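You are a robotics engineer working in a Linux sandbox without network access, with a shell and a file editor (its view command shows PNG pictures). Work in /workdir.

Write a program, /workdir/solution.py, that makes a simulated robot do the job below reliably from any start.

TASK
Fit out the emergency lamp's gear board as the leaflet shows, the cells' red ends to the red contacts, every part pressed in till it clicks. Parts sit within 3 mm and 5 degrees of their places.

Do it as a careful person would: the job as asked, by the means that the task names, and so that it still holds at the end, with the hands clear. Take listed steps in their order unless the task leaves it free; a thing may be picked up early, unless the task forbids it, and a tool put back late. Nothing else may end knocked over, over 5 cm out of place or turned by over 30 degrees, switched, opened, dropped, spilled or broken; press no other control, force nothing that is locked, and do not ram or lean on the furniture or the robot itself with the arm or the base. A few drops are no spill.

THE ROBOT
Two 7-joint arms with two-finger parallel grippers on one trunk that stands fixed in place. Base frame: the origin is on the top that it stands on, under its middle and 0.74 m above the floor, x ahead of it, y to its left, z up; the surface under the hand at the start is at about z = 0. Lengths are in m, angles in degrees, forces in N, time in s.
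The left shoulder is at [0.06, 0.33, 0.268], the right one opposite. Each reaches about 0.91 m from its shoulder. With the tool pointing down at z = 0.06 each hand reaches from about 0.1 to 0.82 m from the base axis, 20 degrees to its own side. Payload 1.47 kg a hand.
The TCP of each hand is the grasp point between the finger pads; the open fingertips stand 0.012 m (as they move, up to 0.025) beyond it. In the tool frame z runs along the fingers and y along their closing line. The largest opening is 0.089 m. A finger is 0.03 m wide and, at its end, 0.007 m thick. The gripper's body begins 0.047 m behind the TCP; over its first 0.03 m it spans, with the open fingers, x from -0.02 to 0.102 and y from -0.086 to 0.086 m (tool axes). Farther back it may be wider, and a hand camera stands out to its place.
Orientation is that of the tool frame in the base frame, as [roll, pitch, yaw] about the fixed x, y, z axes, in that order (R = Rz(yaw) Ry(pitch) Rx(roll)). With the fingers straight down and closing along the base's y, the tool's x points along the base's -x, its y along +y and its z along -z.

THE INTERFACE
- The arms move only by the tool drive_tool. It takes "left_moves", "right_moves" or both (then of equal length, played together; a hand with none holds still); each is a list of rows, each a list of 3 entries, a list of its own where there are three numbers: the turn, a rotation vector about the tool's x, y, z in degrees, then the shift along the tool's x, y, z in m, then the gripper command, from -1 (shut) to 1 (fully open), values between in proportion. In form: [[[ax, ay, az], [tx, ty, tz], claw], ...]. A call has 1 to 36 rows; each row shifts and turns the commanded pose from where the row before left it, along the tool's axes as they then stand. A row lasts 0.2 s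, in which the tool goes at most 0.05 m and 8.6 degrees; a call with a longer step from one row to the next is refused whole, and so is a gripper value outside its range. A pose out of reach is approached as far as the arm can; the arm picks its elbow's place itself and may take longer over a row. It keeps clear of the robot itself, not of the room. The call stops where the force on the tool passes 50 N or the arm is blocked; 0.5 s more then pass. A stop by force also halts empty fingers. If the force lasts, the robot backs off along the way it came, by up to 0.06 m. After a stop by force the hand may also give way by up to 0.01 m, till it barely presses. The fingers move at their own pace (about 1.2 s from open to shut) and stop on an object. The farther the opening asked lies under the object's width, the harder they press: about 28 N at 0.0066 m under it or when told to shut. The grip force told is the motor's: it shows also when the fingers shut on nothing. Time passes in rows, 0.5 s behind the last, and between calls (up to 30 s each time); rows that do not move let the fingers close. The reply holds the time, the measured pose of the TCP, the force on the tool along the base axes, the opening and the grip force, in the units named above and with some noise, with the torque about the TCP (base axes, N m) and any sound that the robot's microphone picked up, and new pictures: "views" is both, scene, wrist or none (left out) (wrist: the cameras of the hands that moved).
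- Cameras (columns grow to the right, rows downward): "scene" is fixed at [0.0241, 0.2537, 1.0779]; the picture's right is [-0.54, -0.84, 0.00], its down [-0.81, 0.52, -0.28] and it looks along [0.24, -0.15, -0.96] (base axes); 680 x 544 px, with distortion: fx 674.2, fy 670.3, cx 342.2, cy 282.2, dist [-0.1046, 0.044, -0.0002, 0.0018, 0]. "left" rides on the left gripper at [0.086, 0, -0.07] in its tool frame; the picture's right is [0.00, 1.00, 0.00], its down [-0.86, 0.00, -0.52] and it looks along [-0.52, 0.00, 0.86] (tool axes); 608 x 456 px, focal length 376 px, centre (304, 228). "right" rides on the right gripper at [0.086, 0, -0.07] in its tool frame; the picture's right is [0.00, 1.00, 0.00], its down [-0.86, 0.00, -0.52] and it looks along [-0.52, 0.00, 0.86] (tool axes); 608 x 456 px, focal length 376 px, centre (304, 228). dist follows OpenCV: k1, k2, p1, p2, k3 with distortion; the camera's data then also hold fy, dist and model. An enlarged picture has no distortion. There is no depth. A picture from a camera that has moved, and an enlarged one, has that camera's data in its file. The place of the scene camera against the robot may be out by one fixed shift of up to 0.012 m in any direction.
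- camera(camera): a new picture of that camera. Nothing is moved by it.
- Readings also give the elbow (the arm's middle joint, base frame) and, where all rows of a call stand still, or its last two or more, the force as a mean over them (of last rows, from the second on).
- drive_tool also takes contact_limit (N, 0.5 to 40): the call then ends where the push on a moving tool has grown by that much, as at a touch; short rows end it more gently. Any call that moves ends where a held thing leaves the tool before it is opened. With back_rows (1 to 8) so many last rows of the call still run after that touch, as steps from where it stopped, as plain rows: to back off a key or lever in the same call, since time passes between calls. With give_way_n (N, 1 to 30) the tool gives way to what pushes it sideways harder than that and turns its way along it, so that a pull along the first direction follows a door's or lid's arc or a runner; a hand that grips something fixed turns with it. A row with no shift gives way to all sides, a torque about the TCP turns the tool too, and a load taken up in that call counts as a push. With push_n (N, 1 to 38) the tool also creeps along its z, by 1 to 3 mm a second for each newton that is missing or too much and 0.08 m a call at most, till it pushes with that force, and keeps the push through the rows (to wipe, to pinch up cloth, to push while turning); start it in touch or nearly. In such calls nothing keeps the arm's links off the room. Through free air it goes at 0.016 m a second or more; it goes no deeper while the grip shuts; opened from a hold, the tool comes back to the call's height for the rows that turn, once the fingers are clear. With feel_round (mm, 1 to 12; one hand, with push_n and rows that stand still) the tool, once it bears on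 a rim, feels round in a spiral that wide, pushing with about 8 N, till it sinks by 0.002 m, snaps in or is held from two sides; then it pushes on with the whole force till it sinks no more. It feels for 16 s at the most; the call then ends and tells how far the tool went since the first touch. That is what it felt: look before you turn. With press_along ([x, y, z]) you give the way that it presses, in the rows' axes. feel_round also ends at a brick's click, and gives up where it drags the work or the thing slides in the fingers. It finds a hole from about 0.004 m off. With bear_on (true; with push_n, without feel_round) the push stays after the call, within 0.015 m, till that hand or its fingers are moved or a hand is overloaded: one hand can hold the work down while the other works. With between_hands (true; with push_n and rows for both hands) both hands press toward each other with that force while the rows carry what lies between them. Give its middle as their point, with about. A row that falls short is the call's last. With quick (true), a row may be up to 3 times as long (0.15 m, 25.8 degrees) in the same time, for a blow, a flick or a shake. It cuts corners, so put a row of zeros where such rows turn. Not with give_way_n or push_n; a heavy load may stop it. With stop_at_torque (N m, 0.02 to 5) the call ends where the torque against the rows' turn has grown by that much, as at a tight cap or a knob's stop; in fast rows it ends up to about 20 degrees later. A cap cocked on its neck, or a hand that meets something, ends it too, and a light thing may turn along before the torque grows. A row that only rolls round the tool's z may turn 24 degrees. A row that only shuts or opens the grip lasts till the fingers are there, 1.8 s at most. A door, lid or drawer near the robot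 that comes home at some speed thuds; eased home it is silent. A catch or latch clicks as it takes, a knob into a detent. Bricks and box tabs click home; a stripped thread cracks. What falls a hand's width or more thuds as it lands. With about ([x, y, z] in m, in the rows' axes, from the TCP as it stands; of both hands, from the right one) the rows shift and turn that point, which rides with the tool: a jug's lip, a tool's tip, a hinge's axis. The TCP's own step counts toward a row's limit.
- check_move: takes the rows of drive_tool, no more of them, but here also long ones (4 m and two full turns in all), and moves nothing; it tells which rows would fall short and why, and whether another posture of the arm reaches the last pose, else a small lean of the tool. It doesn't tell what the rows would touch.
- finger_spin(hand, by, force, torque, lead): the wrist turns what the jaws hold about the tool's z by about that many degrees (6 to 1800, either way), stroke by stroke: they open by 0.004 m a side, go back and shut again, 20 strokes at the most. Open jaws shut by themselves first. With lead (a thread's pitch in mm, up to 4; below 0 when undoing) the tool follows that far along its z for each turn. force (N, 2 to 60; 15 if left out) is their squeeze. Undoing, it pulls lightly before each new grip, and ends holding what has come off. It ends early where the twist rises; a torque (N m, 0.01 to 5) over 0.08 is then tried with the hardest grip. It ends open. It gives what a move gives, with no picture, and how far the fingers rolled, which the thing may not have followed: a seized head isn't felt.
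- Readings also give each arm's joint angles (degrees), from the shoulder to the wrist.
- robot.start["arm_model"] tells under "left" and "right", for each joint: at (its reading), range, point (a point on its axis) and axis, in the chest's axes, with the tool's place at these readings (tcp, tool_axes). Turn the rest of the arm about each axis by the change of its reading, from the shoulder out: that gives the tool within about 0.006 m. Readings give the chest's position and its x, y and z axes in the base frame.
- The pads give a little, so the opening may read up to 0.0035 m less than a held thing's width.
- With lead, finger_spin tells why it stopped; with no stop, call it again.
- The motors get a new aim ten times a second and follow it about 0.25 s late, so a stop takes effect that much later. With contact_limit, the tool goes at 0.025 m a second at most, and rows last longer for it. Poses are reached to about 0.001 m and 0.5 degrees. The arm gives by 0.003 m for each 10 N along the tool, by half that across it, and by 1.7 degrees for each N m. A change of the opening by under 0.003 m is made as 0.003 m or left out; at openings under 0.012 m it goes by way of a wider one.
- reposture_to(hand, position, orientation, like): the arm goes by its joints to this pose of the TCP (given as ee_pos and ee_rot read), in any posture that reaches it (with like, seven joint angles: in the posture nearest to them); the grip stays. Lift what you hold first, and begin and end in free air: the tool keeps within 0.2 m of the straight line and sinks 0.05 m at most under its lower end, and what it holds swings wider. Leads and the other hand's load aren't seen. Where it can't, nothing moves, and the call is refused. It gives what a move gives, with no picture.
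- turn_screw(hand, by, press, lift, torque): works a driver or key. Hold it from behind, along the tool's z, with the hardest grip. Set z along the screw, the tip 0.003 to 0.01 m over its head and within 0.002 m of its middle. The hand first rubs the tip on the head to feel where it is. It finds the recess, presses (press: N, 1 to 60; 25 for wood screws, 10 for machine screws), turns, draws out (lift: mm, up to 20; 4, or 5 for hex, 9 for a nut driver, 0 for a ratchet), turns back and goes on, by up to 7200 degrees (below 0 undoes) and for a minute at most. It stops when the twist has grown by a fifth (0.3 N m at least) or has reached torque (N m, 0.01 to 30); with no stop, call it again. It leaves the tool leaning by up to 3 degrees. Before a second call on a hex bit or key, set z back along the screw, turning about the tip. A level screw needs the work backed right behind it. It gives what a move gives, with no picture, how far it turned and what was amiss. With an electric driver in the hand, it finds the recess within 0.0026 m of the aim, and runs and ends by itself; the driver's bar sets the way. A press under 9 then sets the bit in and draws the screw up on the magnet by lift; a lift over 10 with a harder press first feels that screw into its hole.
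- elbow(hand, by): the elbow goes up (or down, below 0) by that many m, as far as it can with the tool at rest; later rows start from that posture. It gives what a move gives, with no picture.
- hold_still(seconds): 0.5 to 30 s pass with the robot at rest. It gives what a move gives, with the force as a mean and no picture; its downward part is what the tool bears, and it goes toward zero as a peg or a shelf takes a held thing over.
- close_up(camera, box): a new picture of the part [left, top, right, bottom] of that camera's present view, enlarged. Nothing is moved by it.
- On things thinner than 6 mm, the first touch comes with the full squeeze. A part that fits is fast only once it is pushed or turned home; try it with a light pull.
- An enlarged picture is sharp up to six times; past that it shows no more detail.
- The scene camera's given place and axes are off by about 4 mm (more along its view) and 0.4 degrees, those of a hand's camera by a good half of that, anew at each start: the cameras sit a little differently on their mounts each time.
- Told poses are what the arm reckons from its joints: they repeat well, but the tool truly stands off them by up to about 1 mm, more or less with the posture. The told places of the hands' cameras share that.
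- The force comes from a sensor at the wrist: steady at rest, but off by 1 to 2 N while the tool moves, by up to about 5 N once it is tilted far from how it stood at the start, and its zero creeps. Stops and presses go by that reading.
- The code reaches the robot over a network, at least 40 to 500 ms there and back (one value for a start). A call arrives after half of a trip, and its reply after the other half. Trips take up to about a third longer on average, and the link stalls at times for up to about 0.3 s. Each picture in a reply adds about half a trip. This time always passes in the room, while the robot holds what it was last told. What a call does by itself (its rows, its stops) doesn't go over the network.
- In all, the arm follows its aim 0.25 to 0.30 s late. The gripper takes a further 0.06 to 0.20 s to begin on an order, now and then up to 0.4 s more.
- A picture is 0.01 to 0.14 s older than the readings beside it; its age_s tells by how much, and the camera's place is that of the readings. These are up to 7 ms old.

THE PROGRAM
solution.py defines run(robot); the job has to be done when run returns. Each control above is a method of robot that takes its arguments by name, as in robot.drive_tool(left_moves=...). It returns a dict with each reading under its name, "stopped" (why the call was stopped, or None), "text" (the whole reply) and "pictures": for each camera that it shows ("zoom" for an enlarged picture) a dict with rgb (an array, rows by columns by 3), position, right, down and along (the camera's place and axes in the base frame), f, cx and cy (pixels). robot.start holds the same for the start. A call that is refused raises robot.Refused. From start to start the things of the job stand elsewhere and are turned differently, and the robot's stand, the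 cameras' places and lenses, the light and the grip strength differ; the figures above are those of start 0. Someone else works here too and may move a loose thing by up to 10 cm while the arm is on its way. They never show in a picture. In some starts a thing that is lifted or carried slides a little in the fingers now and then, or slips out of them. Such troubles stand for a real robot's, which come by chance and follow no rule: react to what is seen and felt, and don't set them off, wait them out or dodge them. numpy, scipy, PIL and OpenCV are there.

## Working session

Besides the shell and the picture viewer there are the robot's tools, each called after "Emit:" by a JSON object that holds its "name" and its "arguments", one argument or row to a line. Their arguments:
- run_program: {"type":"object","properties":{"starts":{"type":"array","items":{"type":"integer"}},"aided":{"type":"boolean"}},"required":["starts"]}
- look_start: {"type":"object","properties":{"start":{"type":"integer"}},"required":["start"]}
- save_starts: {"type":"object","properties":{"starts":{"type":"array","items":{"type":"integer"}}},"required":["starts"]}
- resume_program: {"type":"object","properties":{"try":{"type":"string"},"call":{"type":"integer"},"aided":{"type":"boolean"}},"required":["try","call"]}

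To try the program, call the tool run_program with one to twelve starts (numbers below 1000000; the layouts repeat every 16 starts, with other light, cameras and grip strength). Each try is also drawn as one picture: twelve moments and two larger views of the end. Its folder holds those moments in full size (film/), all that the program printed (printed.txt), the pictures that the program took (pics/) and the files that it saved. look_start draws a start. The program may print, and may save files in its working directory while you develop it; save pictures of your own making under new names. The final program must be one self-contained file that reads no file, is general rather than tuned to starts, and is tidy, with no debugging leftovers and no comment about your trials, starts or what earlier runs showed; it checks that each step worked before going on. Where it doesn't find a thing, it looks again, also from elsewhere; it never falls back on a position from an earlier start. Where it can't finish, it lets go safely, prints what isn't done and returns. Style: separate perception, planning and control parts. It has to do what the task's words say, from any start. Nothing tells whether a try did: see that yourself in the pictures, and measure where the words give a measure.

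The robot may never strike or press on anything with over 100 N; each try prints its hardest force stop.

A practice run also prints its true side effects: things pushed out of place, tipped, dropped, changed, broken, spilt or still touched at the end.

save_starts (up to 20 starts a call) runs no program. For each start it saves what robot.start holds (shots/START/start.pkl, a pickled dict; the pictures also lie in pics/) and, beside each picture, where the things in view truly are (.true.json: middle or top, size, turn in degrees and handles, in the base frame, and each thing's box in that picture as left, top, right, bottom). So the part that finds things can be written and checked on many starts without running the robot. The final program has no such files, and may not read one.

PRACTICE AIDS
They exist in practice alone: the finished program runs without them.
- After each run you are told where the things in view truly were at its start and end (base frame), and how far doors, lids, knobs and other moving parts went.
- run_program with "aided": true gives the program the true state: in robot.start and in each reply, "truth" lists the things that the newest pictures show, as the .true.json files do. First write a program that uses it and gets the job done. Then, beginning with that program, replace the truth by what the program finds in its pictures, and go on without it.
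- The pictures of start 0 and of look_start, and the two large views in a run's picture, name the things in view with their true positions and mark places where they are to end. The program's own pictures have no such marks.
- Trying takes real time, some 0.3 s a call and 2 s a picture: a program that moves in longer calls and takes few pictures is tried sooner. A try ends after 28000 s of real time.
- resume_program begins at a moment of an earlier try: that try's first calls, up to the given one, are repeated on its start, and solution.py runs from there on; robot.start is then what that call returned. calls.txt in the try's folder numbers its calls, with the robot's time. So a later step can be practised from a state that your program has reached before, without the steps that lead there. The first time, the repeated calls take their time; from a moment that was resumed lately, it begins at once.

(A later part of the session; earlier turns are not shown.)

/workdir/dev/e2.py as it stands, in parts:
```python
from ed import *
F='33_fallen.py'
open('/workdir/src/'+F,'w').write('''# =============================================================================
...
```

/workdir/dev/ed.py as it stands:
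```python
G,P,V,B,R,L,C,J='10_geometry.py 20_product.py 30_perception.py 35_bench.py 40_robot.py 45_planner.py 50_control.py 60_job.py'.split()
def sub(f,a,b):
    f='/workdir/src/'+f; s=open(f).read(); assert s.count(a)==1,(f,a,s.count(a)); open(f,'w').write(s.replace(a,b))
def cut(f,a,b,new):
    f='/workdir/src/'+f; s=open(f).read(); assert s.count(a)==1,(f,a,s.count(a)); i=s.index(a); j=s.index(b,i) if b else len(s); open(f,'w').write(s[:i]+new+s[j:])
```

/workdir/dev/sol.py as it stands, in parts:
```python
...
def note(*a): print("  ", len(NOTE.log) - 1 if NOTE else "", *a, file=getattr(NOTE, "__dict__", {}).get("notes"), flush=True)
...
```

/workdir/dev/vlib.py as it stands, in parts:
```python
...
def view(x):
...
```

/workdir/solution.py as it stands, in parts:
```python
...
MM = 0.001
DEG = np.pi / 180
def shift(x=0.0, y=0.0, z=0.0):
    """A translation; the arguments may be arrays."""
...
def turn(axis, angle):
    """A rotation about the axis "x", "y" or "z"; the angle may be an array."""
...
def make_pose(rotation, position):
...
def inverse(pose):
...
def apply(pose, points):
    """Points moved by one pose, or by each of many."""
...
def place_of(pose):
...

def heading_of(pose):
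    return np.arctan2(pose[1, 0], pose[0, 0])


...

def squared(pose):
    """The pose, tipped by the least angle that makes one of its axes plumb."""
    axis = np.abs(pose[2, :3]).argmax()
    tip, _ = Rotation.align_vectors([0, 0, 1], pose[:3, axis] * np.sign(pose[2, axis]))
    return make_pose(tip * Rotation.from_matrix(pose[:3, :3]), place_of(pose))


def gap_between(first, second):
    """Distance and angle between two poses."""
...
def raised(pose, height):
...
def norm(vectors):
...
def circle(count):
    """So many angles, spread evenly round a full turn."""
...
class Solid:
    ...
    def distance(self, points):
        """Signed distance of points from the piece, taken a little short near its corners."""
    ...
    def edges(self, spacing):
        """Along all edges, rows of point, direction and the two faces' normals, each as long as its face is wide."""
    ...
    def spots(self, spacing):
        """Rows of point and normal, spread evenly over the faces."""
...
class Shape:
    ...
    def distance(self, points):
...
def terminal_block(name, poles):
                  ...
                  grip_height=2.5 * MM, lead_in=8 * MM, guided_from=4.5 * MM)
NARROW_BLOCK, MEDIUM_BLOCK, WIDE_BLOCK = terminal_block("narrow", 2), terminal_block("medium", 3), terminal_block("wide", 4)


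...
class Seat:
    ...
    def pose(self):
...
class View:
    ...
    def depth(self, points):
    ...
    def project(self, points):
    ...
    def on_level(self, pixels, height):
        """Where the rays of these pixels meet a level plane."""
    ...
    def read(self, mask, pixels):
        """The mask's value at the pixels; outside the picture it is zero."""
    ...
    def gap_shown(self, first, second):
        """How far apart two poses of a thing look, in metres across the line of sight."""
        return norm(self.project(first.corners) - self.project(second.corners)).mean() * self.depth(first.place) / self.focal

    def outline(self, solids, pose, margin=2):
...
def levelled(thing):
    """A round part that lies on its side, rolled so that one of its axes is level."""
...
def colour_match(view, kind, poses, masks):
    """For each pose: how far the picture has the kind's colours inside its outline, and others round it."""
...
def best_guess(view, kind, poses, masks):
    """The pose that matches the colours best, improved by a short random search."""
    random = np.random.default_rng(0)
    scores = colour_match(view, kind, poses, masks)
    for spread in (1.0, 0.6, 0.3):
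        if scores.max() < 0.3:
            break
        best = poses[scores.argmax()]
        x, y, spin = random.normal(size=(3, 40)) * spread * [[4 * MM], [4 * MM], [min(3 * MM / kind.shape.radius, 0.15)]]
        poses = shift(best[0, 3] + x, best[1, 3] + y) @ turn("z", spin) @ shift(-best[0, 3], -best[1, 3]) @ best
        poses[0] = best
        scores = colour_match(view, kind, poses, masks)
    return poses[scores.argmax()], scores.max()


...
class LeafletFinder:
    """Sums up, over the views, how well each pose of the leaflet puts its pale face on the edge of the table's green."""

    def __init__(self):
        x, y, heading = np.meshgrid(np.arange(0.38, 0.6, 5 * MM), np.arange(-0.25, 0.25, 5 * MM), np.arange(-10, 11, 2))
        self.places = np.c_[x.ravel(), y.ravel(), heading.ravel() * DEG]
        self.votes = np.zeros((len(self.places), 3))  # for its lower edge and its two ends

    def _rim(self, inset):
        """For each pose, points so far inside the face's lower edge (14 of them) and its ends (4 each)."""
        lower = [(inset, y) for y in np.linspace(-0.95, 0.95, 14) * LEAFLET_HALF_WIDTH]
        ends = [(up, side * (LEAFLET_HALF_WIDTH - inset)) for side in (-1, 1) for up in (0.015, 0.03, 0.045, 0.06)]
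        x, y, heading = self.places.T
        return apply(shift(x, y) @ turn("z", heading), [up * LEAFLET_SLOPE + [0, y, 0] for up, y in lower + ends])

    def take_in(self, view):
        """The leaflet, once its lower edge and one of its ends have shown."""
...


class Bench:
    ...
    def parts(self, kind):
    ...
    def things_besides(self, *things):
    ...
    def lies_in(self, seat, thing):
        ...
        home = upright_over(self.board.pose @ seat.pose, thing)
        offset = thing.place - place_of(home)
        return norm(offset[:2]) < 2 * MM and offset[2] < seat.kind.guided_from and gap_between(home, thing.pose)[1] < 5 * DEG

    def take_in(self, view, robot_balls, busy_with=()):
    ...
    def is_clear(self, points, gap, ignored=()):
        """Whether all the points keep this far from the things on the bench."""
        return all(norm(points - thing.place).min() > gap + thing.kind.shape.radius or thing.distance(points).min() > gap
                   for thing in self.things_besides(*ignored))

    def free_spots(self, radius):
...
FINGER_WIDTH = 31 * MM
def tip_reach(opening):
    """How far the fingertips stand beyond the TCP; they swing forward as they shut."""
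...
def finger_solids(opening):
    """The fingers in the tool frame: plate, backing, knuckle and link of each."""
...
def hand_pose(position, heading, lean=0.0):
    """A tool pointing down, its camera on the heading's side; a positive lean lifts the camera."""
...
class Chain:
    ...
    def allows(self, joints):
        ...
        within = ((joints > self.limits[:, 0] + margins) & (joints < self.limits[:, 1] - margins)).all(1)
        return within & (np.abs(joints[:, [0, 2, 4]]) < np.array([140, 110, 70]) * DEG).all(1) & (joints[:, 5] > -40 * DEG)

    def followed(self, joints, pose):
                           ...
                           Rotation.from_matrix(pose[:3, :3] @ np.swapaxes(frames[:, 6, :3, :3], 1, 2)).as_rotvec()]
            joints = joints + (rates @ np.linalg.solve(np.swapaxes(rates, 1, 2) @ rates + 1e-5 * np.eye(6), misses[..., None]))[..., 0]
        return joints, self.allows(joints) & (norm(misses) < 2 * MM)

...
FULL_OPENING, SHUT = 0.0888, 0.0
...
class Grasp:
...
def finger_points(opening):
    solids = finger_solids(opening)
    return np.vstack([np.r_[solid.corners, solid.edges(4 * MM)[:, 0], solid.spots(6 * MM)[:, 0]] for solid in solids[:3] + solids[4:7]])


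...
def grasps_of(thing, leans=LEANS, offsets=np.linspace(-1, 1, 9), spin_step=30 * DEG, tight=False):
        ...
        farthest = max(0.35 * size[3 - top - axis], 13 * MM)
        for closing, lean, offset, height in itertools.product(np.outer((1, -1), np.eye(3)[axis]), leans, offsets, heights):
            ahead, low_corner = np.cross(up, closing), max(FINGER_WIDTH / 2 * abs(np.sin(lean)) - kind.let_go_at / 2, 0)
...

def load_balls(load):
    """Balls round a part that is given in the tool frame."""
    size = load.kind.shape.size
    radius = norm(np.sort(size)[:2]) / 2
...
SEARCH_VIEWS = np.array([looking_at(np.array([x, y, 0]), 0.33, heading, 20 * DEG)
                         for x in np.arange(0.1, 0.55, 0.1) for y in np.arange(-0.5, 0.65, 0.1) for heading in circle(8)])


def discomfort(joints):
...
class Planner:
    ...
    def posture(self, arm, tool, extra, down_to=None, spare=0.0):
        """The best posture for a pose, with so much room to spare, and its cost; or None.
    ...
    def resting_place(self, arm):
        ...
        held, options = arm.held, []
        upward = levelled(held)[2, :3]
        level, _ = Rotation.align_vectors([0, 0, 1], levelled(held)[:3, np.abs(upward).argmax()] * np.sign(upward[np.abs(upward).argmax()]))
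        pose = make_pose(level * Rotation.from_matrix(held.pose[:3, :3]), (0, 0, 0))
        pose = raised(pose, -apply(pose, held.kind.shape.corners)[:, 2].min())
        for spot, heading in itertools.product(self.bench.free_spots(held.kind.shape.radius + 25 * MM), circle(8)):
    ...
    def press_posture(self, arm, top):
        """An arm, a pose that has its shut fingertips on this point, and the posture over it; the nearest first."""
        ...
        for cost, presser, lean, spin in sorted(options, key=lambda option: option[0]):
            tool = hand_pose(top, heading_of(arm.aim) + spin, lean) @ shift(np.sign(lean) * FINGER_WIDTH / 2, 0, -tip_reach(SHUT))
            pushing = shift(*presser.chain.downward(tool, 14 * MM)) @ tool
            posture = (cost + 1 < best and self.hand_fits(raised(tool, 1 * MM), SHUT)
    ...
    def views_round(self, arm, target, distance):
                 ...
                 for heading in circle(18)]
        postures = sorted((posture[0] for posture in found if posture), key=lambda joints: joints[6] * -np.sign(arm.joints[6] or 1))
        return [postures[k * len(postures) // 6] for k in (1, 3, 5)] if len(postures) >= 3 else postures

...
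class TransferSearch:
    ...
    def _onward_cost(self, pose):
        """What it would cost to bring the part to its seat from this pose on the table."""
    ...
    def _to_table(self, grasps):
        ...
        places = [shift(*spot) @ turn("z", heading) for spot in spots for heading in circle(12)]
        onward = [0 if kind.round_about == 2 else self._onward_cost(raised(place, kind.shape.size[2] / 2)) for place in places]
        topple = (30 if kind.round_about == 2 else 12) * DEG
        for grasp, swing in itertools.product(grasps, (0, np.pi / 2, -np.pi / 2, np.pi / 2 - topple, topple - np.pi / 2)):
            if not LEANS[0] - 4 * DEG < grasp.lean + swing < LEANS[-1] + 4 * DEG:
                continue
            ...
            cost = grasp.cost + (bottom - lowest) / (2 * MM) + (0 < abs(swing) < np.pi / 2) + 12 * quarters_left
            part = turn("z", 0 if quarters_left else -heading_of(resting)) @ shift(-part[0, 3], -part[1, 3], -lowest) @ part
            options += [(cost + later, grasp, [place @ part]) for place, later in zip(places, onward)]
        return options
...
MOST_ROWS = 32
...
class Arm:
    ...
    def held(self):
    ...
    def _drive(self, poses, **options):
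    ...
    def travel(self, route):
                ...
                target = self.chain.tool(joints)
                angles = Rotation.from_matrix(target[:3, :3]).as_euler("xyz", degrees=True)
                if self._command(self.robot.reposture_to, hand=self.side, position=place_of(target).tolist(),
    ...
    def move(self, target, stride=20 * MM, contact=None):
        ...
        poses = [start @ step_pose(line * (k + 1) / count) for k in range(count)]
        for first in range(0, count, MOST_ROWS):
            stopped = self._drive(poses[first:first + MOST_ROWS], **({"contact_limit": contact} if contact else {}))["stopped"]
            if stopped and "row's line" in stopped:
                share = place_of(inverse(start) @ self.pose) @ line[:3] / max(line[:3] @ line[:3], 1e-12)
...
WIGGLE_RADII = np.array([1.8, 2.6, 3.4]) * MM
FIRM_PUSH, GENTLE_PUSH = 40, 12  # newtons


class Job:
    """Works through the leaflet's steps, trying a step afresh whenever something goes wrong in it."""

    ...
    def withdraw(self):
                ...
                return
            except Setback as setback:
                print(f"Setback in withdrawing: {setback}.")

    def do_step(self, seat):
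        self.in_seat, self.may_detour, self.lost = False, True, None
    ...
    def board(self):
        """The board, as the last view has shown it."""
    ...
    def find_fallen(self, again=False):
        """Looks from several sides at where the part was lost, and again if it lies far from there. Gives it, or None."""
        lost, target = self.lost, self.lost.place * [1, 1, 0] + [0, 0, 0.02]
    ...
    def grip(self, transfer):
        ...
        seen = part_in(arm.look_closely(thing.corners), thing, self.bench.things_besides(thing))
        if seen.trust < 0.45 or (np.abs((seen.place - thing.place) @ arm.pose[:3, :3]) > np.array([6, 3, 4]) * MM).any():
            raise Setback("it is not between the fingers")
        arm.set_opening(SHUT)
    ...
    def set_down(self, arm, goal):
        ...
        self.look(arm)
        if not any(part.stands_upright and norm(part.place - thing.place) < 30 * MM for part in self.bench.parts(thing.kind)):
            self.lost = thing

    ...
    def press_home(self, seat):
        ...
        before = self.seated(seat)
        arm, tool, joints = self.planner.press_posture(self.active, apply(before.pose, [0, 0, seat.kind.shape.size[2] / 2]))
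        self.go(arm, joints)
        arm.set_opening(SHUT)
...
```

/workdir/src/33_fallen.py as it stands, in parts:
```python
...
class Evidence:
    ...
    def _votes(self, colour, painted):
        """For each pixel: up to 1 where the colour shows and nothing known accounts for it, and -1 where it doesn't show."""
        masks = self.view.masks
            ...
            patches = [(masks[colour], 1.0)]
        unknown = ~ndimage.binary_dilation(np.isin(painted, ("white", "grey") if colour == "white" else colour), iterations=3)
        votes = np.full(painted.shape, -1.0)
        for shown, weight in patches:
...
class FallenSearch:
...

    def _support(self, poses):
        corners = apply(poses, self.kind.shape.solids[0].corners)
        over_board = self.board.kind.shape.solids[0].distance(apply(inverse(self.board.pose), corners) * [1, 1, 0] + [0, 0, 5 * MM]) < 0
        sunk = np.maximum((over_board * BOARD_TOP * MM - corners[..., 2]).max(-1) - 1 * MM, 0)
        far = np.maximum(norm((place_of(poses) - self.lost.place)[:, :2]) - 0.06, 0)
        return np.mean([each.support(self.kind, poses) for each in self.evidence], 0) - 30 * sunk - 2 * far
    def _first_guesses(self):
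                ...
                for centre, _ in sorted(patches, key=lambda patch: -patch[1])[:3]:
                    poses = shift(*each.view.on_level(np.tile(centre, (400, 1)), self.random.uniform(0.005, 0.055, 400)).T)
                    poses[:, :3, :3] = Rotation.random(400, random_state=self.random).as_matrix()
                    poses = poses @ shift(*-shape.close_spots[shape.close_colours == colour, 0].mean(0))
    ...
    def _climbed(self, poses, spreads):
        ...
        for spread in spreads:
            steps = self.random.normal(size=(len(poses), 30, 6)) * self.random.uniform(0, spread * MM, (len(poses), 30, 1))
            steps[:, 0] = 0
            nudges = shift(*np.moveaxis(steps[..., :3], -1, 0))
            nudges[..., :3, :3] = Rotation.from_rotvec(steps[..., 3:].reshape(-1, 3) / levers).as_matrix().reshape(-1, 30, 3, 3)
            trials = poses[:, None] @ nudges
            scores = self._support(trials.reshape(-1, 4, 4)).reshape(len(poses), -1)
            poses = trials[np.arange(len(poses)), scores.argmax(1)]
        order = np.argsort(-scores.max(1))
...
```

```bash
cd /workdir/dev && cat > _e.py <<'EOF'
from ed import *
import re,glob
F='33_fallen.py'
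sub(G,'''def heading_of(pose):''','''def rotation_of(pose):
    return Rotation.from_matrix(pose[..., :3, :3])


def heading_of(pose):''')
sub(G,'''def squared(pose):
    """The pose, tipped by the least angle that makes one of its axes plumb."""
    axis = np.abs(pose[2, :3]).argmax()
    tip, _ = Rotation.align_vectors([0, 0, 1], pose[:3, axis] * np.sign(pose[2, axis]))
    return make_pose(tip * Rotation.from_matrix(pose[:3, :3]), place_of(pose))
''','''def squaring(pose):
    """The least rotation that makes one of the pose's axes plumb."""
    axis = np.abs(pose[2, :3]).argmax()
    return Rotation.align_vectors([0, 0, 1], pose[:3, axis] * np.sign(pose[2, axis]))[0]


def squared(pose):
    return make_pose(squaring(pose) * rotation_of(pose), place_of(pose))
''')
for f in glob.glob('/workdir/src/*.py'):
    s=open(f).read(); t=re.sub(r'Rotation\.from_matrix\(((?:\w+\.)?pose)\[:3, :3\]\)',r'rotation_of(\1)',s).replace('Rotation.from_matrix(target[:3, :3])','rotation_of(target)')
    open(f,'w').write(t)
sub(P,'''NARROW_BLOCK, MEDIUM_BLOCK, WIDE_BLOCK = terminal_block("narrow", 2), terminal_block("medium", 3), terminal_block("wide", 4)
''','''NARROW_BLOCK = terminal_block("narrow", 2)
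MEDIUM_BLOCK = terminal_block("medium", 3)
WIDE_BLOCK = terminal_block("wide", 4)
''')
sub(V,'''        return norm(self.project(first.corners) - self.project(second.corners)).mean() * self.depth(first.place) / self.focal
''','''        pixels = norm(self.project(first.corners) - self.project(second.corners)).mean()
        return pixels * self.depth(first.place) / self.focal
''')
sub(V,'''        x, y, spin = random.normal(size=(3, 40)) * spread * [[4 * MM], [4 * MM], [min(3 * MM / kind.shape.radius, 0.15)]]
''','''        x, y, spin = random.normal(size=(3, 40)) * spread * scales
''')
sub(V,'''    scores = colour_match(view, kind, poses, masks)
    for spread''','''    scales = [[4 * MM], [4 * MM], [min(3 * MM / kind.shape.radius, 0.15)]]
    scores = colour_match(view, kind, poses, masks)
    for spread''')
sub(F,'''"""For each pixel: up to 1 where the colour shows and nothing known accounts for it, and -1 where it doesn't show."""''',
 '''"""For each pixel: up to 1 where the colour shows and nothing known accounts for it, -1 where it doesn't."""''')
sub(F,'''        unknown = ~ndimage.binary_dilation(np.isin(painted, ("white", "grey") if colour == "white" else colour), iterations=3)
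''','''        known = np.isin(painted, ("white", "grey") if colour == "white" else colour)
        unknown = ~ndimage.binary_dilation(known, iterations=3)
''')
sub(F,'''    def _support(self, poses):
        corners = apply(poses, self.kind.shape.solids[0].corners)
        over_board = self.board.kind.shape.solids[0].distance(apply(inverse(self.board.pose), corners) * [1, 1, 0] + [0, 0, 5 * MM]) < 0
''','''    def _support(self, poses):
        """How well the colours speak for each pose, less for one that is sunk in the board or far from the loss."""
        corners, plate = apply(poses, self.kind.shape.solids[0].corners), self.board.kind.shape.solids[0]
        over_board = plate.distance(apply(inverse(self.board.pose), corners) * [1, 1, 0] + [0, 0, 5 * MM]) < 0
''')
sub(F,'''                    poses = shift(*each.view.on_level(np.tile(centre, (400, 1)), self.random.uniform(0.005, 0.055, 400)).T)
''','''                    heights = self.random.uniform(0.005, 0.055, 400)
                    poses = shift(*each.view.on_level(np.tile(centre, (400, 1)), heights).T)
''')
cut(F,'''            steps = self.random.normal(size=(len(poses), 30, 6))''','''            trials = poses''','''            steps = self.random.normal(size=(len(poses), 30, 6))
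            steps *= self.random.uniform(0, spread * MM, (len(poses), 30, 1))
            steps[:, 0] = 0
            nudges = shift(*np.moveaxis(steps[..., :3], -1, 0))
            turns = Rotation.from_rotvec(steps[..., 3:].reshape(-1, 3) / levers)
            nudges[..., :3, :3] = turns.as_matrix().reshape(-1, 30, 3, 3)
''')
sub(B,'''"""Sums up, over the views, how well each pose of the leaflet puts its pale face on the edge of the table's green."""''',
 '''"""Sums up, over the views, how well each pose of the leaflet puts its pale face against the table's green."""''')
sub(B,'''        offset = thing.place - place_of(home)
        return norm(offset[:2]) < 2 * MM and offset[2] < seat.kind.guided_from and gap_between(home, thing.pose)[1] < 5 * DEG
''','''        offset, angle = thing.place - place_of(home), gap_between(home, thing.pose)[1]
        return norm(offset[:2]) < 2 * MM and offset[2] < seat.kind.guided_from and angle < 5 * DEG
''')
sub(B,'''        return all(norm(points - thing.place).min() > gap + thing.kind.shape.radius or thing.distance(points).min() > gap
                   for thing in self.things_besides(*ignored))
''','''        near = [thing for thing in self.things_besides(*ignored)
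                if norm(points - thing.place).min() <= gap + thing.kind.shape.radius]
        return all(thing.distance(points).min() > gap for thing in near)
''')
sub(R,'''        return within & (np.abs(joints[:, [0, 2, 4]]) < np.array([140, 110, 70]) * DEG).all(1) & (joints[:, 5] > -40 * DEG)
''','''        untwisted = (np.abs(joints[:, [0, 2, 4]]) < np.array([140, 110, 70]) * DEG).all(1)
        return within & untwisted & (joints[:, 5] > -40 * DEG)
''')
sub(R,'''            joints = joints + (rates @ np.linalg.solve(np.swapaxes(rates, 1, 2) @ rates + 1e-5 * np.eye(6), misses[..., None]))[..., 0]
''','''            damped = np.swapaxes(rates, 1, 2) @ rates + 1e-5 * np.eye(6)
            joints = joints + (rates @ np.linalg.solve(damped, misses[..., None]))[..., 0]
''')
sub(L,'''    solids = finger_solids(opening)
    return np.vstack([np.r_[solid.corners, solid.edges(4 * MM)[:, 0], solid.spots(6 * MM)[:, 0]] for solid in solids[:3] + solids[4:7]])
''','''    """Points all over the fingers, without their links."""
    solids = finger_solids(opening)
    return np.vstack([np.r_[solid.corners, solid.edges(4 * MM)[:, 0], solid.spots(6 * MM)[:, 0]]
                      for solid in solids[:3] + solids[4:7]])
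''')
cut(L,'''        for closing, lean, offset, height in itertools.product(''','''

def load_balls''','''        closings, awkward = np.outer((1, -1), np.eye(3)[axis]), axis != 1 and kind.round_about != top
        for closing, lean, offset, height in itertools.product(closings, leans, offsets, heights):
            ahead = np.cross(up, closing)
            low_corner = max(FINGER_WIDTH / 2 * abs(np.sin(lean)) - kind.let_go_at / 2, 0)
            tips = ahead * offset * farthest + up * (height + low_corner - size[top] / 2)
            plumb = make_pose(Rotation.from_matrix(np.transpose([ahead, closing, -up])), tips)
            hold = plumb @ turn("y", lean) @ shift(z=-tip)
            x, _, z = apply(inverse(hold), points).T
            borne = ((np.abs(x) < FINGER_WIDTH / 2) & (z < tip - 1.5 * MM)).sum()
            if borne >= (4 if tight or kind.round_about == top else 8):
                cost = abs(lean) / (15 * DEG) + 1.2 * abs(offset) + 12 / min(borne, 24)
                cost += 2 * awkward + heights.index(height)
                yield from (Grasp(thing, spin @ hold, size[axis], lean, cost) for spin in spins)
''')
sub(L,'''                         for x in np.arange(0.1, 0.55, 0.1) for y in np.arange(-0.5, 0.65, 0.1) for heading in circle(8)])
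''','''                         for x in np.arange(0.1, 0.55, 0.1) for y in np.arange(-0.5, 0.65, 0.1)
                         for heading in circle(8)])
''')
cut(L,'''        upward = levelled(held)[2, :3]
''','''        pose = raised(pose, -apply''','''        pose = make_pose(squaring(levelled(held)) * rotation_of(held.pose), (0, 0, 0))
''')
sub(L,'''            tool = hand_pose(top, heading_of(arm.aim) + spin, lean) @ shift(np.sign(lean) * FINGER_WIDTH / 2, 0, -tip_reach(SHUT))
''','''            from_low_corner = shift(np.sign(lean) * FINGER_WIDTH / 2, 0, -tip_reach(SHUT))
            tool = hand_pose(top, heading_of(arm.aim) + spin, lean) @ from_low_corner
''')
sub(L,'''        postures = sorted((posture[0] for posture in found if posture), key=lambda joints: joints[6] * -np.sign(arm.joints[6] or 1))
''','''        way = -np.sign(arm.joints[6] or 1)
        postures = sorted((posture[0] for posture in found if posture), key=lambda joints: way * joints[6])
''')
sub(L,'''        onward = [0 if kind.round_about == 2 else self._onward_cost(raised(place, kind.shape.size[2] / 2)) for place in places]
        topple = (30 if kind.round_about == 2 else 12) * DEG
        for grasp, swing in itertools.product(grasps, (0, np.pi / 2, -np.pi / 2, np.pi / 2 - topple, topple - np.pi / 2)):
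''','''        is_round = kind.round_about == 2
        onward = [0 if is_round else self._onward_cost(raised(place, kind.shape.size[2] / 2)) for place in places]
        nearly_quarter = (60 if is_round else 78) * DEG
        for grasp, swing in itertools.product(grasps, (0, np.pi / 2, -np.pi / 2, nearly_quarter, -nearly_quarter)):
''')
sub(L,'''            part = turn("z", 0 if quarters_left else -heading_of(resting)) @ shift(-part[0, 3], -part[1, 3], -lowest) @ part
''','''            part = shift(-part[0, 3], -part[1, 3], -lowest) @ part
            part = part if quarters_left else turn("z", -heading_of(resting)) @ part
''')
sub(C,'''            stopped = self._drive(poses[first:first + MOST_ROWS], **({"contact_limit": contact} if contact else {}))["stopped"]
''','''            stopped = self._drive(poses[first:first + MOST_ROWS], **options)["stopped"]
''')
sub(C,'''        for first in range(0, count, MOST_ROWS):
''','''        options = {"contact_limit": contact} if contact else {}
        for first in range(0, count, MOST_ROWS):
''')
sub(J,'''"""Looks from several sides at where the part was lost, and again if it lies far from there. Gives it, or None."""''',
 '''"""Gives the lost part or None, looking from several sides; once more if it lies far from where it was lost."""''')
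sub(J,'''        if seen.trust < 0.45 or (np.abs((seen.place - thing.place) @ arm.pose[:3, :3]) > np.array([6, 3, 4]) * MM).any():
''','''        offset = (seen.place - thing.place) @ arm.pose[:3, :3]
        if seen.trust < 0.45 or (np.abs(offset) > np.array([6, 3, 4]) * MM).any():
''')
sub(J,'''        if not any(part.stands_upright and norm(part.place - thing.place) < 30 * MM for part in self.bench.parts(thing.kind)):
''','''        there = [part for part in self.bench.parts(thing.kind) if norm(part.place - thing.place) < 30 * MM]
        if not any(part.stands_upright for part in there):
''')
sub(J,'''        arm, tool, joints = self.planner.press_posture(self.active, apply(before.pose, [0, 0, seat.kind.shape.size[2] / 2]))
''','''        top = apply(before.pose, [0, 0, seat.kind.shape.size[2] / 2])
        arm, tool, joints = self.planner.press_posture(self.active, top)
''')
EOF
python _e.py; cd ..; ./build.sh final; awk 'length>120 {print FNR": "$0}' solution.py | cut -c1-170; grep -n "def rotation_of" -A2 solution.py
cat > dev/lint.py <<'EOF'
import ast,re,collections
s=open('/workdir/solution.py').read(); t=ast.parse(s)
words=collections.Counter(n.id if isinstance(n,ast.Name) else n.attr for n in ast.walk(t) if isinstance(n,(ast.Name,ast.Attribute)) and isinstance(n.ctx,ast.Load))
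defs=set()
for n in ast.walk(t):
    if isinstance(n,(ast.FunctionDef,ast.ClassDef)): defs.add(n.name)
    if isinstance(n,(ast.Name,ast.Attribute)) and isinstance(n.ctx,ast.Store): defs.add(n.id if isinstance(n,ast.Name) else n.attr)
    if isinstance(n,ast.alias): defs.add(n.asname or n.name)
print('never read:',sorted(d for d in defs if not words[d] and not d.startswith('__')))
for f in ast.walk(t):
    if isinstance(f,ast.FunctionDef):
        st={n.id for n in ast.walk(f) if isinstance(n,ast.Name) and isinstance(n.ctx,ast.Store)}|{a.arg for a in f.args.args}
        ld={n.id for n in ast.walk(f) if isinstance(n,ast.Name) and isinstance(n.ctx,ast.Load)}
        if st-ld-{'_','self'}: print(f.name,st-ld-{'_','self'})
import builtins
print('undefined:',sorted({n.id for n in ast.walk(t) if isinstance(n,ast.Name)}-defs-set(dir(builtins))-{a.arg for n in ast.walk(t) if isinstance(n,ast.arguments) for a in n.args+[n.vararg,n.kwarg] if a}))
EOF
python dev/lint.py
```

```text
78:def rotation_of(pose):
79-    return Rotation.from_matrix(pose[..., :3, :3])
80-
never read: ['_']
undefined: ['refusal', 'setback']
```

```bash
cd /workdir/dev && cat > _e.py <<'EOF'
from ed import *
sub(J,'''FIRM_PUSH, GENTLE_PUSH = 40, 12  # newtons
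''','''FIRM_PUSH, GENTLE_PUSH = 40, 12  # newtons

# A picture that shows too little to be worked out is met like any other setback.
SETBACKS = (Setback, ValueError, IndexError, cv2.error)
''')
sub(J,'''            except Setback as setback:
                print(f"Setback in withdrawing''','''            except SETBACKS as setback:
                print(f"Setback in withdrawing''')
sub(J,'''            except Setback as setback:
                print(f"Setback with the {seat.kind.name}: {setback}.")
                note("at")
''','''            except SETBACKS as setback:
                print(f"Setback with the {seat.kind.name}: {setback}.")
                note("at", "" if isinstance(setback, Setback) else __import__("traceback").format_exc())
''')
EOF
python _e.py; cd ..; ./build.sh; cd dev; python t28.py 33.59 33.76_06 27 | tail -3; python t31.py 33.33_0411 33.39_0035 33.43_0450 -v; cd ..; ./build.sh sab; echo 'sol.SEATS[:] = sol.SEATS[9:]+sol.SEATS[5:9]+sol.SEATS[4:5]' >> solution.py
```

```text
0 bad of 11 mean time 3.2
33.33_0411 wide terminal  [182.6  85.   21.3] yaw -87.4 tilt 178.2 trust 0.98 board [-16. -24.  22.] 13s left seat False open 8 lean 45 cost 23.4
33.39_0035 button cap     [416.3 -35.1  19.2] yaw 18.3 tilt 88.1 trust 1.00 board [79.  6. 19.] 2s right seat False open 8 lean -15 cost 18.7
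33.43_0450 mains fuse     [ 242.9 -366.8   11.6] yaw -55.1 tilt 89.9 trust 1.00 board [-291.  -50.   12.] 2s left seat False open 14 lean 0 cost 17.1
0 of 3
```

Emit:
{"name": "run_program", "arguments": {
  "starts": [41,59,76,37,38,42,45,47],
  "aided": true
}}

```text
start 41: the program ran to its end; ended at 903 s after 597 calls; force stops 0; side effects: none; picture: runs/036_start41/film.png
truly, at the start (base frame, m): gear board middle [0.209, 0.081, 0.022], turned -172.0 degrees; charger module middle [0.334, -0.342, 0.019], turned -124.0 degrees; plug-in relay middle [0.397, -0.246, 0.019], turned -123.0 degrees; plug-in relay middle [0.262, -0.324, 0.019], turned -125.0 degrees; mains fuse middle [0.337, -0.214, 0.016], turned -121.0 degrees; battery fuse middle [0.241, -0.236, 0.016], turned -127.0 degrees; narrow terminal block middle [0.204, -0.288, 0.015], turned -120.0 degrees; medium terminal block middle [0.298, -0.269, 0.015], turned -128.0 degrees; wide terminal block middle [0.279, -0.175, 0.015], turned -119.0 degrees; battery cell middle [0.433, 0.004, 0.009], turned -145.0 degrees; battery cell middle [0.482, 0.238, 0.009], turned -66.0 degrees; battery cell middle [0.181, 0.405, 0.009], turned 19.0 degrees; cell clamp bar middle [0.418, 0.12, 0.005], turned -51.0 degrees; test button cap middle [0.276, 0.416, 0.007], turned -75.0 degrees; leaflet middle [0.598, -0.072, 0.133], turned -88.0 degrees; cell rack middle [0.31, 0.265, 0.005], turned -90.0 degrees
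truly, at the end (base frame, m): gear board middle [0.208, 0.08, 0.022], turned -172.0 degrees; charger module middle [0.202, 0.036, 0.026], turned 8.0 degrees; plug-in relay middle [0.149, 0.028, 0.026], turned 8.0 degrees; plug-in relay middle [0.113, 0.023, 0.026], turned -172.0 degrees; mains fuse middle [0.208, 0.08, 0.023], turned -172.0 degrees; battery fuse middle [0.159, 0.073, 0.023], turned -172.0 degrees; narrow terminal block middle [0.106, 0.109, 0.022], turned -172.0 degrees; medium terminal block middle [0.2, 0.122, 0.022], turned -172.0 degrees; wide terminal block middle [0.152, 0.116, 0.022], turned 7.0 degrees; battery cell middle [0.433, 0.004, 0.009], turned -145.0 degrees; battery cell middle [0.482, 0.238, 0.009], turned -66.0 degrees; battery cell middle [0.181, 0.405, 0.009], turned 19.0 degrees; cell clamp bar middle [0.418, 0.12, 0.005], turned -51.0 degrees; test button cap middle [0.112, 0.067, 0.024], turned -159.0 degrees
version v102451
calls 598 real 1455 cpu 91 home 9
button cap: it slipped out of the fingers. | button cap: the right arm refused a move. | medium terminal block: it slipped out of the fingers. | narrow terminal block: it slipped out of the fingers. | relay: it slipped out of the fingers. | relay: it slipped out of the fingers. | mains fuse: it slipped out of the fingers. | battery fuse: it slipped out of the fingers.

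start 59: the program ran to its end; ended at 1427 s after 695 calls; force stops 0; side effects: none; picture: runs/036_start59/film.png
truly, at the start (base frame, m): gear board middle [0.172, -0.081, 0.022], turned 94.0 degrees; charger module middle [0.365, -0.431, 0.019], turned -76.0 degrees; plug-in relay middle [0.337, -0.32, 0.019], turned -75.0 degrees; plug-in relay middle [0.304, -0.473, 0.019], turned -77.0 degrees; mains fuse middle [0.272, -0.343, 0.016], turned -73.0 degrees; battery fuse middle [0.225, -0.429, 0.016], turned -79.0 degrees; narrow terminal block middle [0.239, -0.492, 0.015], turned -72.0 degrees; medium terminal block middle [0.287, -0.409, 0.015], turned -80.0 degrees; wide terminal block middle [0.205, -0.36, 0.015], turned -71.0 degrees; battery cell middle [0.227, 0.436, 0.009], turned -1.0 degrees; battery cell middle [0.36, 0.408, 0.009], turned -84.0 degrees; battery cell middle [0.309, -0.005, 0.009], turned -27.0 degrees; cell clamp bar middle [0.433, 0.287, 0.005], turned -102.0 degrees; leaflet middle [0.548, -0.009, 0.133], turned -86.0 degrees; cell rack middle [0.31, 0.165, 0.005], turned -90.0 degrees; reflector cup middle [0.337, -0.89, 0.021], turned -90.0 degrees
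truly, at the end (base frame, m): gear board middle [0.172, -0.079, 0.022], turned 94.0 degrees; charger module middle [0.128, -0.07, 0.026], turned 94.0 degrees; plug-in relay middle [0.124, -0.016, 0.026], turned 94.0 degrees; plug-in relay middle [0.122, 0.02, 0.026], turned -86.0 degrees; mains fuse middle [0.172, -0.079, 0.023], turned -86.0 degrees; battery fuse middle [0.168, -0.029, 0.023], turned -86.0 degrees; narrow terminal block middle [0.208, 0.021, 0.022], turned -86.0 degrees; medium terminal block middle [0.214, -0.074, 0.022], turned -86.0 degrees; wide terminal block middle [0.211, -0.025, 0.022], turned -86.0 degrees; battery cell middle [0.227, 0.436, 0.009], turned -1.0 degrees; battery cell middle [0.36, 0.408, 0.009], turned -84.0 degrees; battery cell middle [0.295, -0.055, 0.009], turned 49.0 degrees; cell clamp bar middle [0.433, 0.287, 0.005], turned -102.0 degrees; test button cap middle [0.165, 0.018, 0.024], turned 148.0 degrees
version v102451
calls 696 real 2369 cpu 174 home 9
medium terminal block: it slipped out of the fingers. | narrow terminal block: it slipped out of the fingers. | relay: it slipped out of the fingers. | relay: it slipped out of the fingers. | relay: it slipped out of the fingers. | mains fuse: it slipped out of the fingers. | charger module: it slipped out of the fingers.

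start 76: the program ran to its end; ended at 1628 s after 579 calls; force stops 0; side effects: none; picture: runs/036_start76/film.png
truly, at the start (base frame, m): gear board middle [0.204, -0.056, 0.022], turned 64.0 degrees; charger module middle [0.373, -0.394, 0.019], turned -83.0 degrees; plug-in relay middle [0.36, -0.28, 0.019], turned -83.0 degrees; plug-in relay middle [0.307, -0.427, 0.019], turned -85.0 degrees; mains fuse middle [0.293, -0.294, 0.016], turned -81.0 degrees; battery fuse middle [0.234, -0.373, 0.016], turned -87.0 degrees; narrow terminal block middle [0.239, -0.437, 0.015], turned -80.0 degrees; medium terminal block middle [0.299, -0.361, 0.015], turned -88.0 degrees; wide terminal block middle [0.224, -0.302, 0.015], turned -78.0 degrees; battery cell middle [0.41, -0.001, 0.009], turned -177.0 degrees; battery cell middle [0.388, -0.105, 0.009], turned -175.0 degrees; battery cell middle [0.359, 0.027, 0.009], turned -23.0 degrees; cell clamp bar middle [0.358, 0.364, 0.005], turned -9.0 degrees; test button cap middle [0.118, 0.259, 0.007], turned 3.0 degrees; leaflet middle [0.579, -0.128, 0.133], turned -92.0 degrees; component tray middle [0.299, -0.357, 0.006], turned -83.0 degrees
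truly, at the end (base frame, m): gear board middle [0.204, -0.056, 0.022], turned 64.0 degrees; charger module middle [0.373, -0.394, 0.019], turned -83.0 degrees; plug-in relay middle [0.36, -0.28, 0.019], turned -83.0 degrees; plug-in relay middle [0.307, -0.427, 0.019], turned -85.0 degrees; mains fuse middle [0.293, -0.294, 0.016], turned -81.0 degrees; battery fuse middle [0.234, -0.373, 0.016], turned -87.0 degrees; narrow terminal block middle [0.239, -0.437, 0.015], turned -80.0 degrees; medium terminal block middle [0.299, -0.361, 0.015], turned -88.0 degrees; wide terminal block middle [0.224, -0.302, 0.015], turned -78.0 degrees; battery cell middle [0.388, -0.105, 0.009], turned -175.0 degrees; battery cell middle [0.359, 0.027, 0.009], turned -23.0 degrees; cell clamp bar middle [0.358, 0.364, 0.005], turned -9.0 degrees; test button cap middle [0.118, 0.259, 0.007], turned 3.0 degrees
version v102451
calls 580 real 2448 cpu 537 home 0
button cap: it is not between the fingers. | button cap: it can't be made out. | button cap: it can't be made out. | button cap: it can't be made out. | button cap: it can't be made out. | button cap: it can't be made out. | button cap: it can't be made out. | button cap: it can't be made out. | button cap: it can't be made out. | button cap: it can't be made out. | button cap: it can't be made out. | button cap: it can't be made out. | button cap: it can't be made out. | button cap: it can't be made out. | button cap: it can't be made out. | button cap: it can't be made out. | button cap: it can't be made out. | button cap: it can't be made out. | button cap: it can't be made out. | button

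start 37: the program ran to its end; ended at 1731 s after 946 calls; force stops 0; side effects: none; picture: runs/036_start37/film.png
truly, at the start (base frame, m): gear board middle [0.258, -0.061, 0.022], turned 82.0 degrees; charger module middle [0.334, -0.387, 0.019], turned -78.0 degrees; plug-in relay middle [0.31, -0.274, 0.019], turned -77.0 degrees; plug-in relay middle [0.27, -0.426, 0.019], turned -80.0 degrees; mains fuse middle [0.245, -0.294, 0.016], turned -76.0 degrees; narrow terminal block middle [0.204, -0.441, 0.015], turned -74.0 degrees; medium terminal block middle [0.257, -0.361, 0.015], turned -83.0 degrees; battery cell middle [0.42, 0.024, 0.009], turned 80.0 degrees; battery cell middle [0.477, 0.306, 0.009], turned 162.0 degrees; battery cell middle [0.21, 0.137, 0.011], turned -4.0 degrees; cell clamp bar middle [0.209, 0.275, 0.005], turned -59.0 degrees; test button cap middle [0.443, 0.088, 0.007], turned 176.0 degrees; leaflet middle [0.586, 0.016, 0.133], turned -85.0 degrees; cell rack middle [0.31, 0.165, 0.005], turned -90.0 degrees; reflector cup middle [0.337, -0.89, 0.021], turned -90.0 degrees; reflector cup middle [0.409, -0.888, 0.021], turned -90.0 degrees
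truly, at the end (base frame, m): gear board middle [0.258, -0.061, 0.022], turned 82.0 degrees; charger module middle [0.334, -0.387, 0.019], turned -78.0 degrees; plug-in relay middle [0.224, 0.01, 0.026], turned -98.0 degrees; plug-in relay middle [0.23, 0.046, 0.026], turned 82.0 degrees; mains fuse middle [0.258, -0.061, 0.024], turned -99.0 degrees; battery fuse middle [0.193, -0.378, 0.016], turned -81.0 degrees; narrow terminal block middle [0.314, 0.029, 0.022], turned 81.0 degrees; medium terminal block middle [0.3, -0.065, 0.022], turned -99.0 degrees; wide terminal block middle [0.307, -0.017, 0.022], turned -98.0 degrees; battery cell middle [0.42, 0.024, 0.009], turned 80.0 degrees; battery cell middle [0.477, 0.306, 0.009], turned 162.0 degrees; battery cell middle [0.21, 0.137, 0.011], turned -4.0 degrees; cell clamp bar middle [0.209, 0.275, 0.005], turned -59.0 degrees; test button cap middle [0.271, 0.035, 0.024], turned 162.0 degrees
version v102451
calls 947 real 2634 cpu 274 home 6
button cap: it slipped out of the fingers. | medium terminal block: it slipped out of the fingers. | wide terminal block: it slipped out of the fingers. | wide terminal block: it is not where it seemed to be. | relay: it slipped out of the fingers. | mains fuse: it slipped out of the fingers. | mains fuse: it is not where it seemed to be. | mains fuse: it is not where it seemed to be. | mains fuse: it is nowhere to be seen. | mains fuse: it is not where it seemed to be. | mains fuse: it is nowhere to be seen. | mains fuse: it is nowhere to be seen. | mains fuse: it is nowhere to be seen. | mains fuse: it is not where it seemed to be. | mains fuse: it is not where it seemed to be. | mains fus

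start 38: the program ran to its end; ended at 2211 s after 1100 calls; force stops 0; side effects: none; picture: runs/036_start38/film.png
truly, at the start (base frame, m): gear board middle [0.327, 0.125, 0.022], turned -100.0 degrees; charger module middle [0.387, -0.206, 0.019], turned -63.0 degrees; plug-in relay middle [0.335, -0.104, 0.019], turned -62.0 degrees; plug-in relay middle [0.336, -0.26, 0.019], turned -65.0 degrees; mains fuse middle [0.277, -0.14, 0.016], turned -61.0 degrees; battery fuse middle [0.249, -0.235, 0.016], turned -66.0 degrees; narrow terminal block middle [0.277, -0.293, 0.015], turned -59.0 degrees; medium terminal block middle [0.306, -0.202, 0.015], turned -68.0 degrees; wide terminal block middle [0.215, -0.172, 0.015], turned -58.0 degrees; battery cell middle [0.115, 0.175, 0.009], turned -150.0 degrees; battery cell middle [0.271, 0.387, 0.013], turned -99.0 degrees; battery cell middle [0.393, 0.518, 0.009], turned 129.0 degrees; cell clamp bar middle [0.416, 0.337, 0.005], turned -171.0 degrees; leaflet middle [0.582, 0.109, 0.133], turned -90.0 degrees; component tray middle [0.305, -0.198, 0.006], turned -63.0 degrees; cell rack middle [0.241, 0.413, 0.005], turned -72.0 degrees
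truly, at the end (base frame, m): gear board middle [0.327, 0.125, 0.022], turned -100.0 degrees; plug-in relay middle [0.357, 0.052, 0.026], turned 78.0 degrees; plug-in relay middle [0.351, 0.017, 0.026], turned -100.0 degrees; mains fuse middle [0.327, 0.125, 0.023], turned 80.0 degrees; battery fuse middle [0.303, 0.104, 0.018], turned -170.0 degrees; narrow terminal block middle [0.267, 0.037, 0.022], turned 77.0 degrees; medium terminal block middle [0.284, 0.13, 0.022], turned -101.0 degrees; wide terminal block middle [0.275, 0.082, 0.022], turned 80.0 degrees; battery cell middle [0.115, 0.175, 0.009], turned -150.0 degrees; battery cell middle [0.271, 0.387, 0.013], turned -99.0 degrees; battery cell middle [0.393, 0.518, 0.009], turned 129.0 degrees; cell clamp bar middle [0.416, 0.337, 0.005], turned -171.0 degrees; test button cap middle [0.309, 0.029, 0.024], turned 40.0 degrees; component tray middle [0.305, -0.198, 0.006], turned -63.0 degrees; leaflet middle [0.582, 0.109, 0.133], turned -90.0 degrees
version v102451
calls 1101 real 3205 cpu 455 home 7
button cap: it slipped out of the fingers. | medium terminal block: it slipped out of the fingers. | narrow terminal block: it slipped out of the fingers. | relay: it slipped out of the fingers. | relay: it slipped out of the fingers. | relay: it is not where it seemed to be. | relay: the fingers didn't get down to it. | relay: it is not where it seemed to be. | relay: it is not where it seemed to be. | relay: it is not where it seemed to be. | relay: it is not where it seemed to be. | relay: it is not where it seemed to be. | relay: it is not between the fingers. | mains fuse: it slipped out of the fingers. | battery fuse: it slipped out of the fingers. | battery fuse: no grasp reaches it.

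start 42: the program ran to its end; ended at 1759 s after 813 calls; force stops 0; side effects: none; picture: runs/036_start42/film.png
truly, at the start (base frame, m): gear board middle [0.203, -0.007, 0.022], turned 96.0 degrees; charger module middle [0.314, -0.369, 0.019], turned -98.0 degrees; plug-in relay middle [0.33, -0.255, 0.019], turned -97.0 degrees; plug-in relay middle [0.241, -0.384, 0.019], turned -100.0 degrees; mains fuse middle [0.262, -0.251, 0.016], turned -96.0 degrees; battery fuse middle [0.184, -0.313, 0.016], turned -101.0 degrees; narrow terminal block middle [0.173, -0.376, 0.015], turned -94.0 degrees; medium terminal block middle [0.25, -0.318, 0.015], turned -103.0 degrees; wide terminal block middle [0.193, -0.241, 0.015], turned -93.0 degrees; battery cell middle [0.388, -0.076, 0.009], turned 91.0 degrees; battery cell middle [0.473, 0.131, 0.009], turned 113.0 degrees; battery cell middle [0.325, 0.078, 0.009], turned 127.0 degrees; cell clamp bar middle [0.339, 0.367, 0.005], turned 38.0 degrees; test button cap middle [0.236, 0.289, 0.007], turned -91.0 degrees; leaflet middle [0.592, -0.129, 0.133], turned -90.0 degrees; component tray middle [0.251, -0.314, 0.006], turned -98.0 degrees
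truly, at the end (base frame, m): gear board middle [0.203, -0.007, 0.022], turned 96.0 degrees; charger module middle [0.159, 0.001, 0.026], turned -84.0 degrees; plug-in relay middle [0.153, 0.055, 0.026], turned -84.0 degrees; plug-in relay middle [0.15, 0.091, 0.026], turned 96.0 degrees; mains fuse middle [0.203, -0.007, 0.023], turned 96.0 degrees; battery fuse middle [0.198, 0.043, 0.023], turned -84.0 degrees; narrow terminal block middle [0.236, 0.094, 0.022], turned -84.0 degrees; medium terminal block middle [0.245, 0.0, 0.022], turned 96.0 degrees; wide terminal block middle [0.24, 0.048, 0.022], turned -84.0 degrees; battery cell middle [0.388, -0.076, 0.009], turned 91.0 degrees; battery cell middle [0.473, 0.131, 0.009], turned 113.0 degrees; battery cell middle [0.325, 0.078, 0.009], turned 127.0 degrees; cell clamp bar middle [0.339, 0.367, 0.005], turned 38.0 degrees; test button cap middle [0.193, 0.09, 0.025], turned -100.0 degrees
version v102451
calls 814 real 2578 cpu 186 home 9
medium terminal block: it slipped out of the fingers. | wide terminal block: it slipped out of the fingers. | narrow terminal block: the left arm fell short. | narrow terminal block: it slipped out of the fingers. | narrow terminal block: the left arm refused a move. | relay: it slipped out of the fingers. | mains fuse: it slipped out of the fingers. | battery fuse: it slipped out of the fingers. | battery fuse: it is nowhere to be seen.

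start 45: the program ran to its end; ended at 1130 s after 625 calls; force stops 0; side effects: none; picture: runs/036_start45/film.png
truly, at the start (base frame, m): gear board middle [0.298, 0.04, 0.022], turned 103.0 degrees; charger module middle [0.329, -0.28, 0.019], turned -91.0 degrees; plug-in relay middle [0.331, -0.165, 0.019], turned -90.0 degrees; plug-in relay middle [0.259, -0.304, 0.019], turned -93.0 degrees; mains fuse middle [0.263, -0.17, 0.016], turned -88.0 degrees; battery fuse middle [0.194, -0.241, 0.016], turned -94.0 degrees; narrow terminal block middle [0.191, -0.305, 0.015], turned -87.0 degrees; medium terminal block middle [0.26, -0.238, 0.015], turned -95.0 degrees; wide terminal block middle [0.193, -0.169, 0.015], turned -86.0 degrees; battery cell middle [0.369, 0.343, 0.012], turned 79.0 degrees; battery cell middle [0.1, 0.214, 0.009], turned 83.0 degrees; battery cell middle [0.46, 0.097, 0.009], turned 90.0 degrees; cell clamp bar middle [0.364, 0.416, 0.005], turned 90.0 degrees; test button cap middle [0.303, 0.361, 0.007], turned 108.0 degrees; leaflet middle [0.603, 0.096, 0.133], turned -88.0 degrees; cell rack middle [0.391, 0.275, 0.005], turned -102.0 degrees
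truly, at the end (base frame, m): gear board middle [0.297, 0.04, 0.022], turned 103.0 degrees; charger module middle [0.253, 0.042, 0.026], turned -77.0 degrees; plug-in relay middle [0.24, 0.095, 0.026], turned 103.0 degrees; plug-in relay middle [0.232, 0.13, 0.026], turned -77.0 degrees; mains fuse middle [0.297, 0.04, 0.023], turned -77.0 degrees; battery fuse middle [0.286, 0.089, 0.023], turned 103.0 degrees; narrow terminal block middle [0.317, 0.145, 0.022], turned 103.0 degrees; medium terminal block middle [0.339, 0.052, 0.022], turned -76.0 degrees; wide terminal block middle [0.327, 0.1, 0.022], turned -77.0 degrees; battery cell middle [0.369, 0.343, 0.012], turned 79.0 degrees; battery cell middle [0.1, 0.214, 0.009], turned 83.0 degrees; battery cell middle [0.46, 0.097, 0.009], turned 90.0 degrees; cell clamp bar middle [0.364, 0.416, 0.005], turned 90.0 degrees; test button cap middle [0.275, 0.135, 0.024], turned 61.0 degrees
version v102451
calls 626 real 1782 cpu 114 home 9
button cap: it slipped out of the fingers. | wide terminal block: it slipped out of the fingers. | narrow terminal block: it slipped out of the fingers. | relay: it slipped out of the fingers. | mains fuse: it slipped out of the fingers. | mains fuse: it is nowhere to be seen. | battery fuse: it slipped out of the fingers.

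start 47: the program ran to its end; ended at 1659 s after 859 calls; force stops 0; side effects: none; picture: runs/036_start47/film.png
truly, at the start (base frame, m): gear board middle [0.199, 0.157, 0.022], turned 7.0 degrees; charger module middle [0.405, -0.169, 0.019], turned -93.0 degrees; plug-in relay middle [0.411, -0.054, 0.019], turned -93.0 degrees; plug-in relay middle [0.333, -0.189, 0.019], turned -95.0 degrees; mains fuse middle [0.343, -0.056, 0.016], turned -91.0 degrees; battery fuse middle [0.271, -0.124, 0.016], turned -97.0 degrees; narrow terminal block middle [0.265, -0.187, 0.015], turned -90.0 degrees; medium terminal block middle [0.337, -0.124, 0.015], turned -98.0 degrees; wide terminal block middle [0.273, -0.052, 0.015], turned -88.0 degrees; battery cell middle [0.427, 0.444, 0.009], turned -82.0 degrees; battery cell middle [0.303, 0.298, 0.009], turned 3.0 degrees; battery cell middle [0.357, 0.583, 0.009], turned 26.0 degrees; cell clamp bar middle [0.158, 0.533, 0.005], turned -106.0 degrees; test button cap middle [0.409, 0.257, 0.007], turned 78.0 degrees; leaflet middle [0.593, 0.111, 0.133], turned -86.0 degrees; cell rack middle [0.31, 0.365, 0.005], turned -90.0 degrees
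truly, at the end (base frame, m): gear board middle [0.198, 0.166, 0.022], turned 10.0 degrees; charger module middle [0.405, -0.169, 0.019], turned -93.0 degrees; plug-in relay middle [0.255, 0.22, 0.026], turned 10.0 degrees; plug-in relay middle [0.29, 0.227, 0.026], turned 10.0 degrees; mains fuse middle [0.198, 0.166, 0.023], turned 10.0 degrees; battery fuse middle [0.4, 0.062, 0.007], turned 178.0 degrees; narrow terminal block middle [0.301, 0.141, 0.022], turned -170.0 degrees; medium terminal block middle [0.207, 0.124, 0.022], turned -169.0 degrees; wide terminal block middle [0.256, 0.133, 0.022], turned 10.0 degrees; battery cell middle [0.427, 0.444, 0.009], turned -82.0 degrees; battery cell middle [0.303, 0.298, 0.009], turned 3.0 degrees; battery cell middle [0.357, 0.583, 0.009], turned 26.0 degrees; cell clamp bar middle [0.158, 0.533, 0.005], turned -106.0 degrees; test button cap middle [0.293, 0.184, 0.024], turned 60.0 degrees
version v102451
calls 860 real 2761 cpu 403 home 7
wide terminal block: it slipped out of the fingers. | narrow terminal block: it slipped out of the fingers. | mains fuse: it slipped out of the fingers. | mains fuse: it is nowhere to be seen. | mains fuse: it is nowhere to be seen. | battery fuse: it is not between the fingers. | battery fuse: it slipped out of the fingers. | battery fuse: the fingers closed to 30.0 mm, not to 14.0 mm. | battery fuse: the fingers closed to 27.9 mm, not to 14.0 mm. | battery fuse: it can't be made out. | battery fuse: it can't be made out. | battery fuse: it can't be made out. | battery fuse: it can't be made out. | battery fuse: it can't be made out. | battery fuse: it can't be made out. | battery fuse: it
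```

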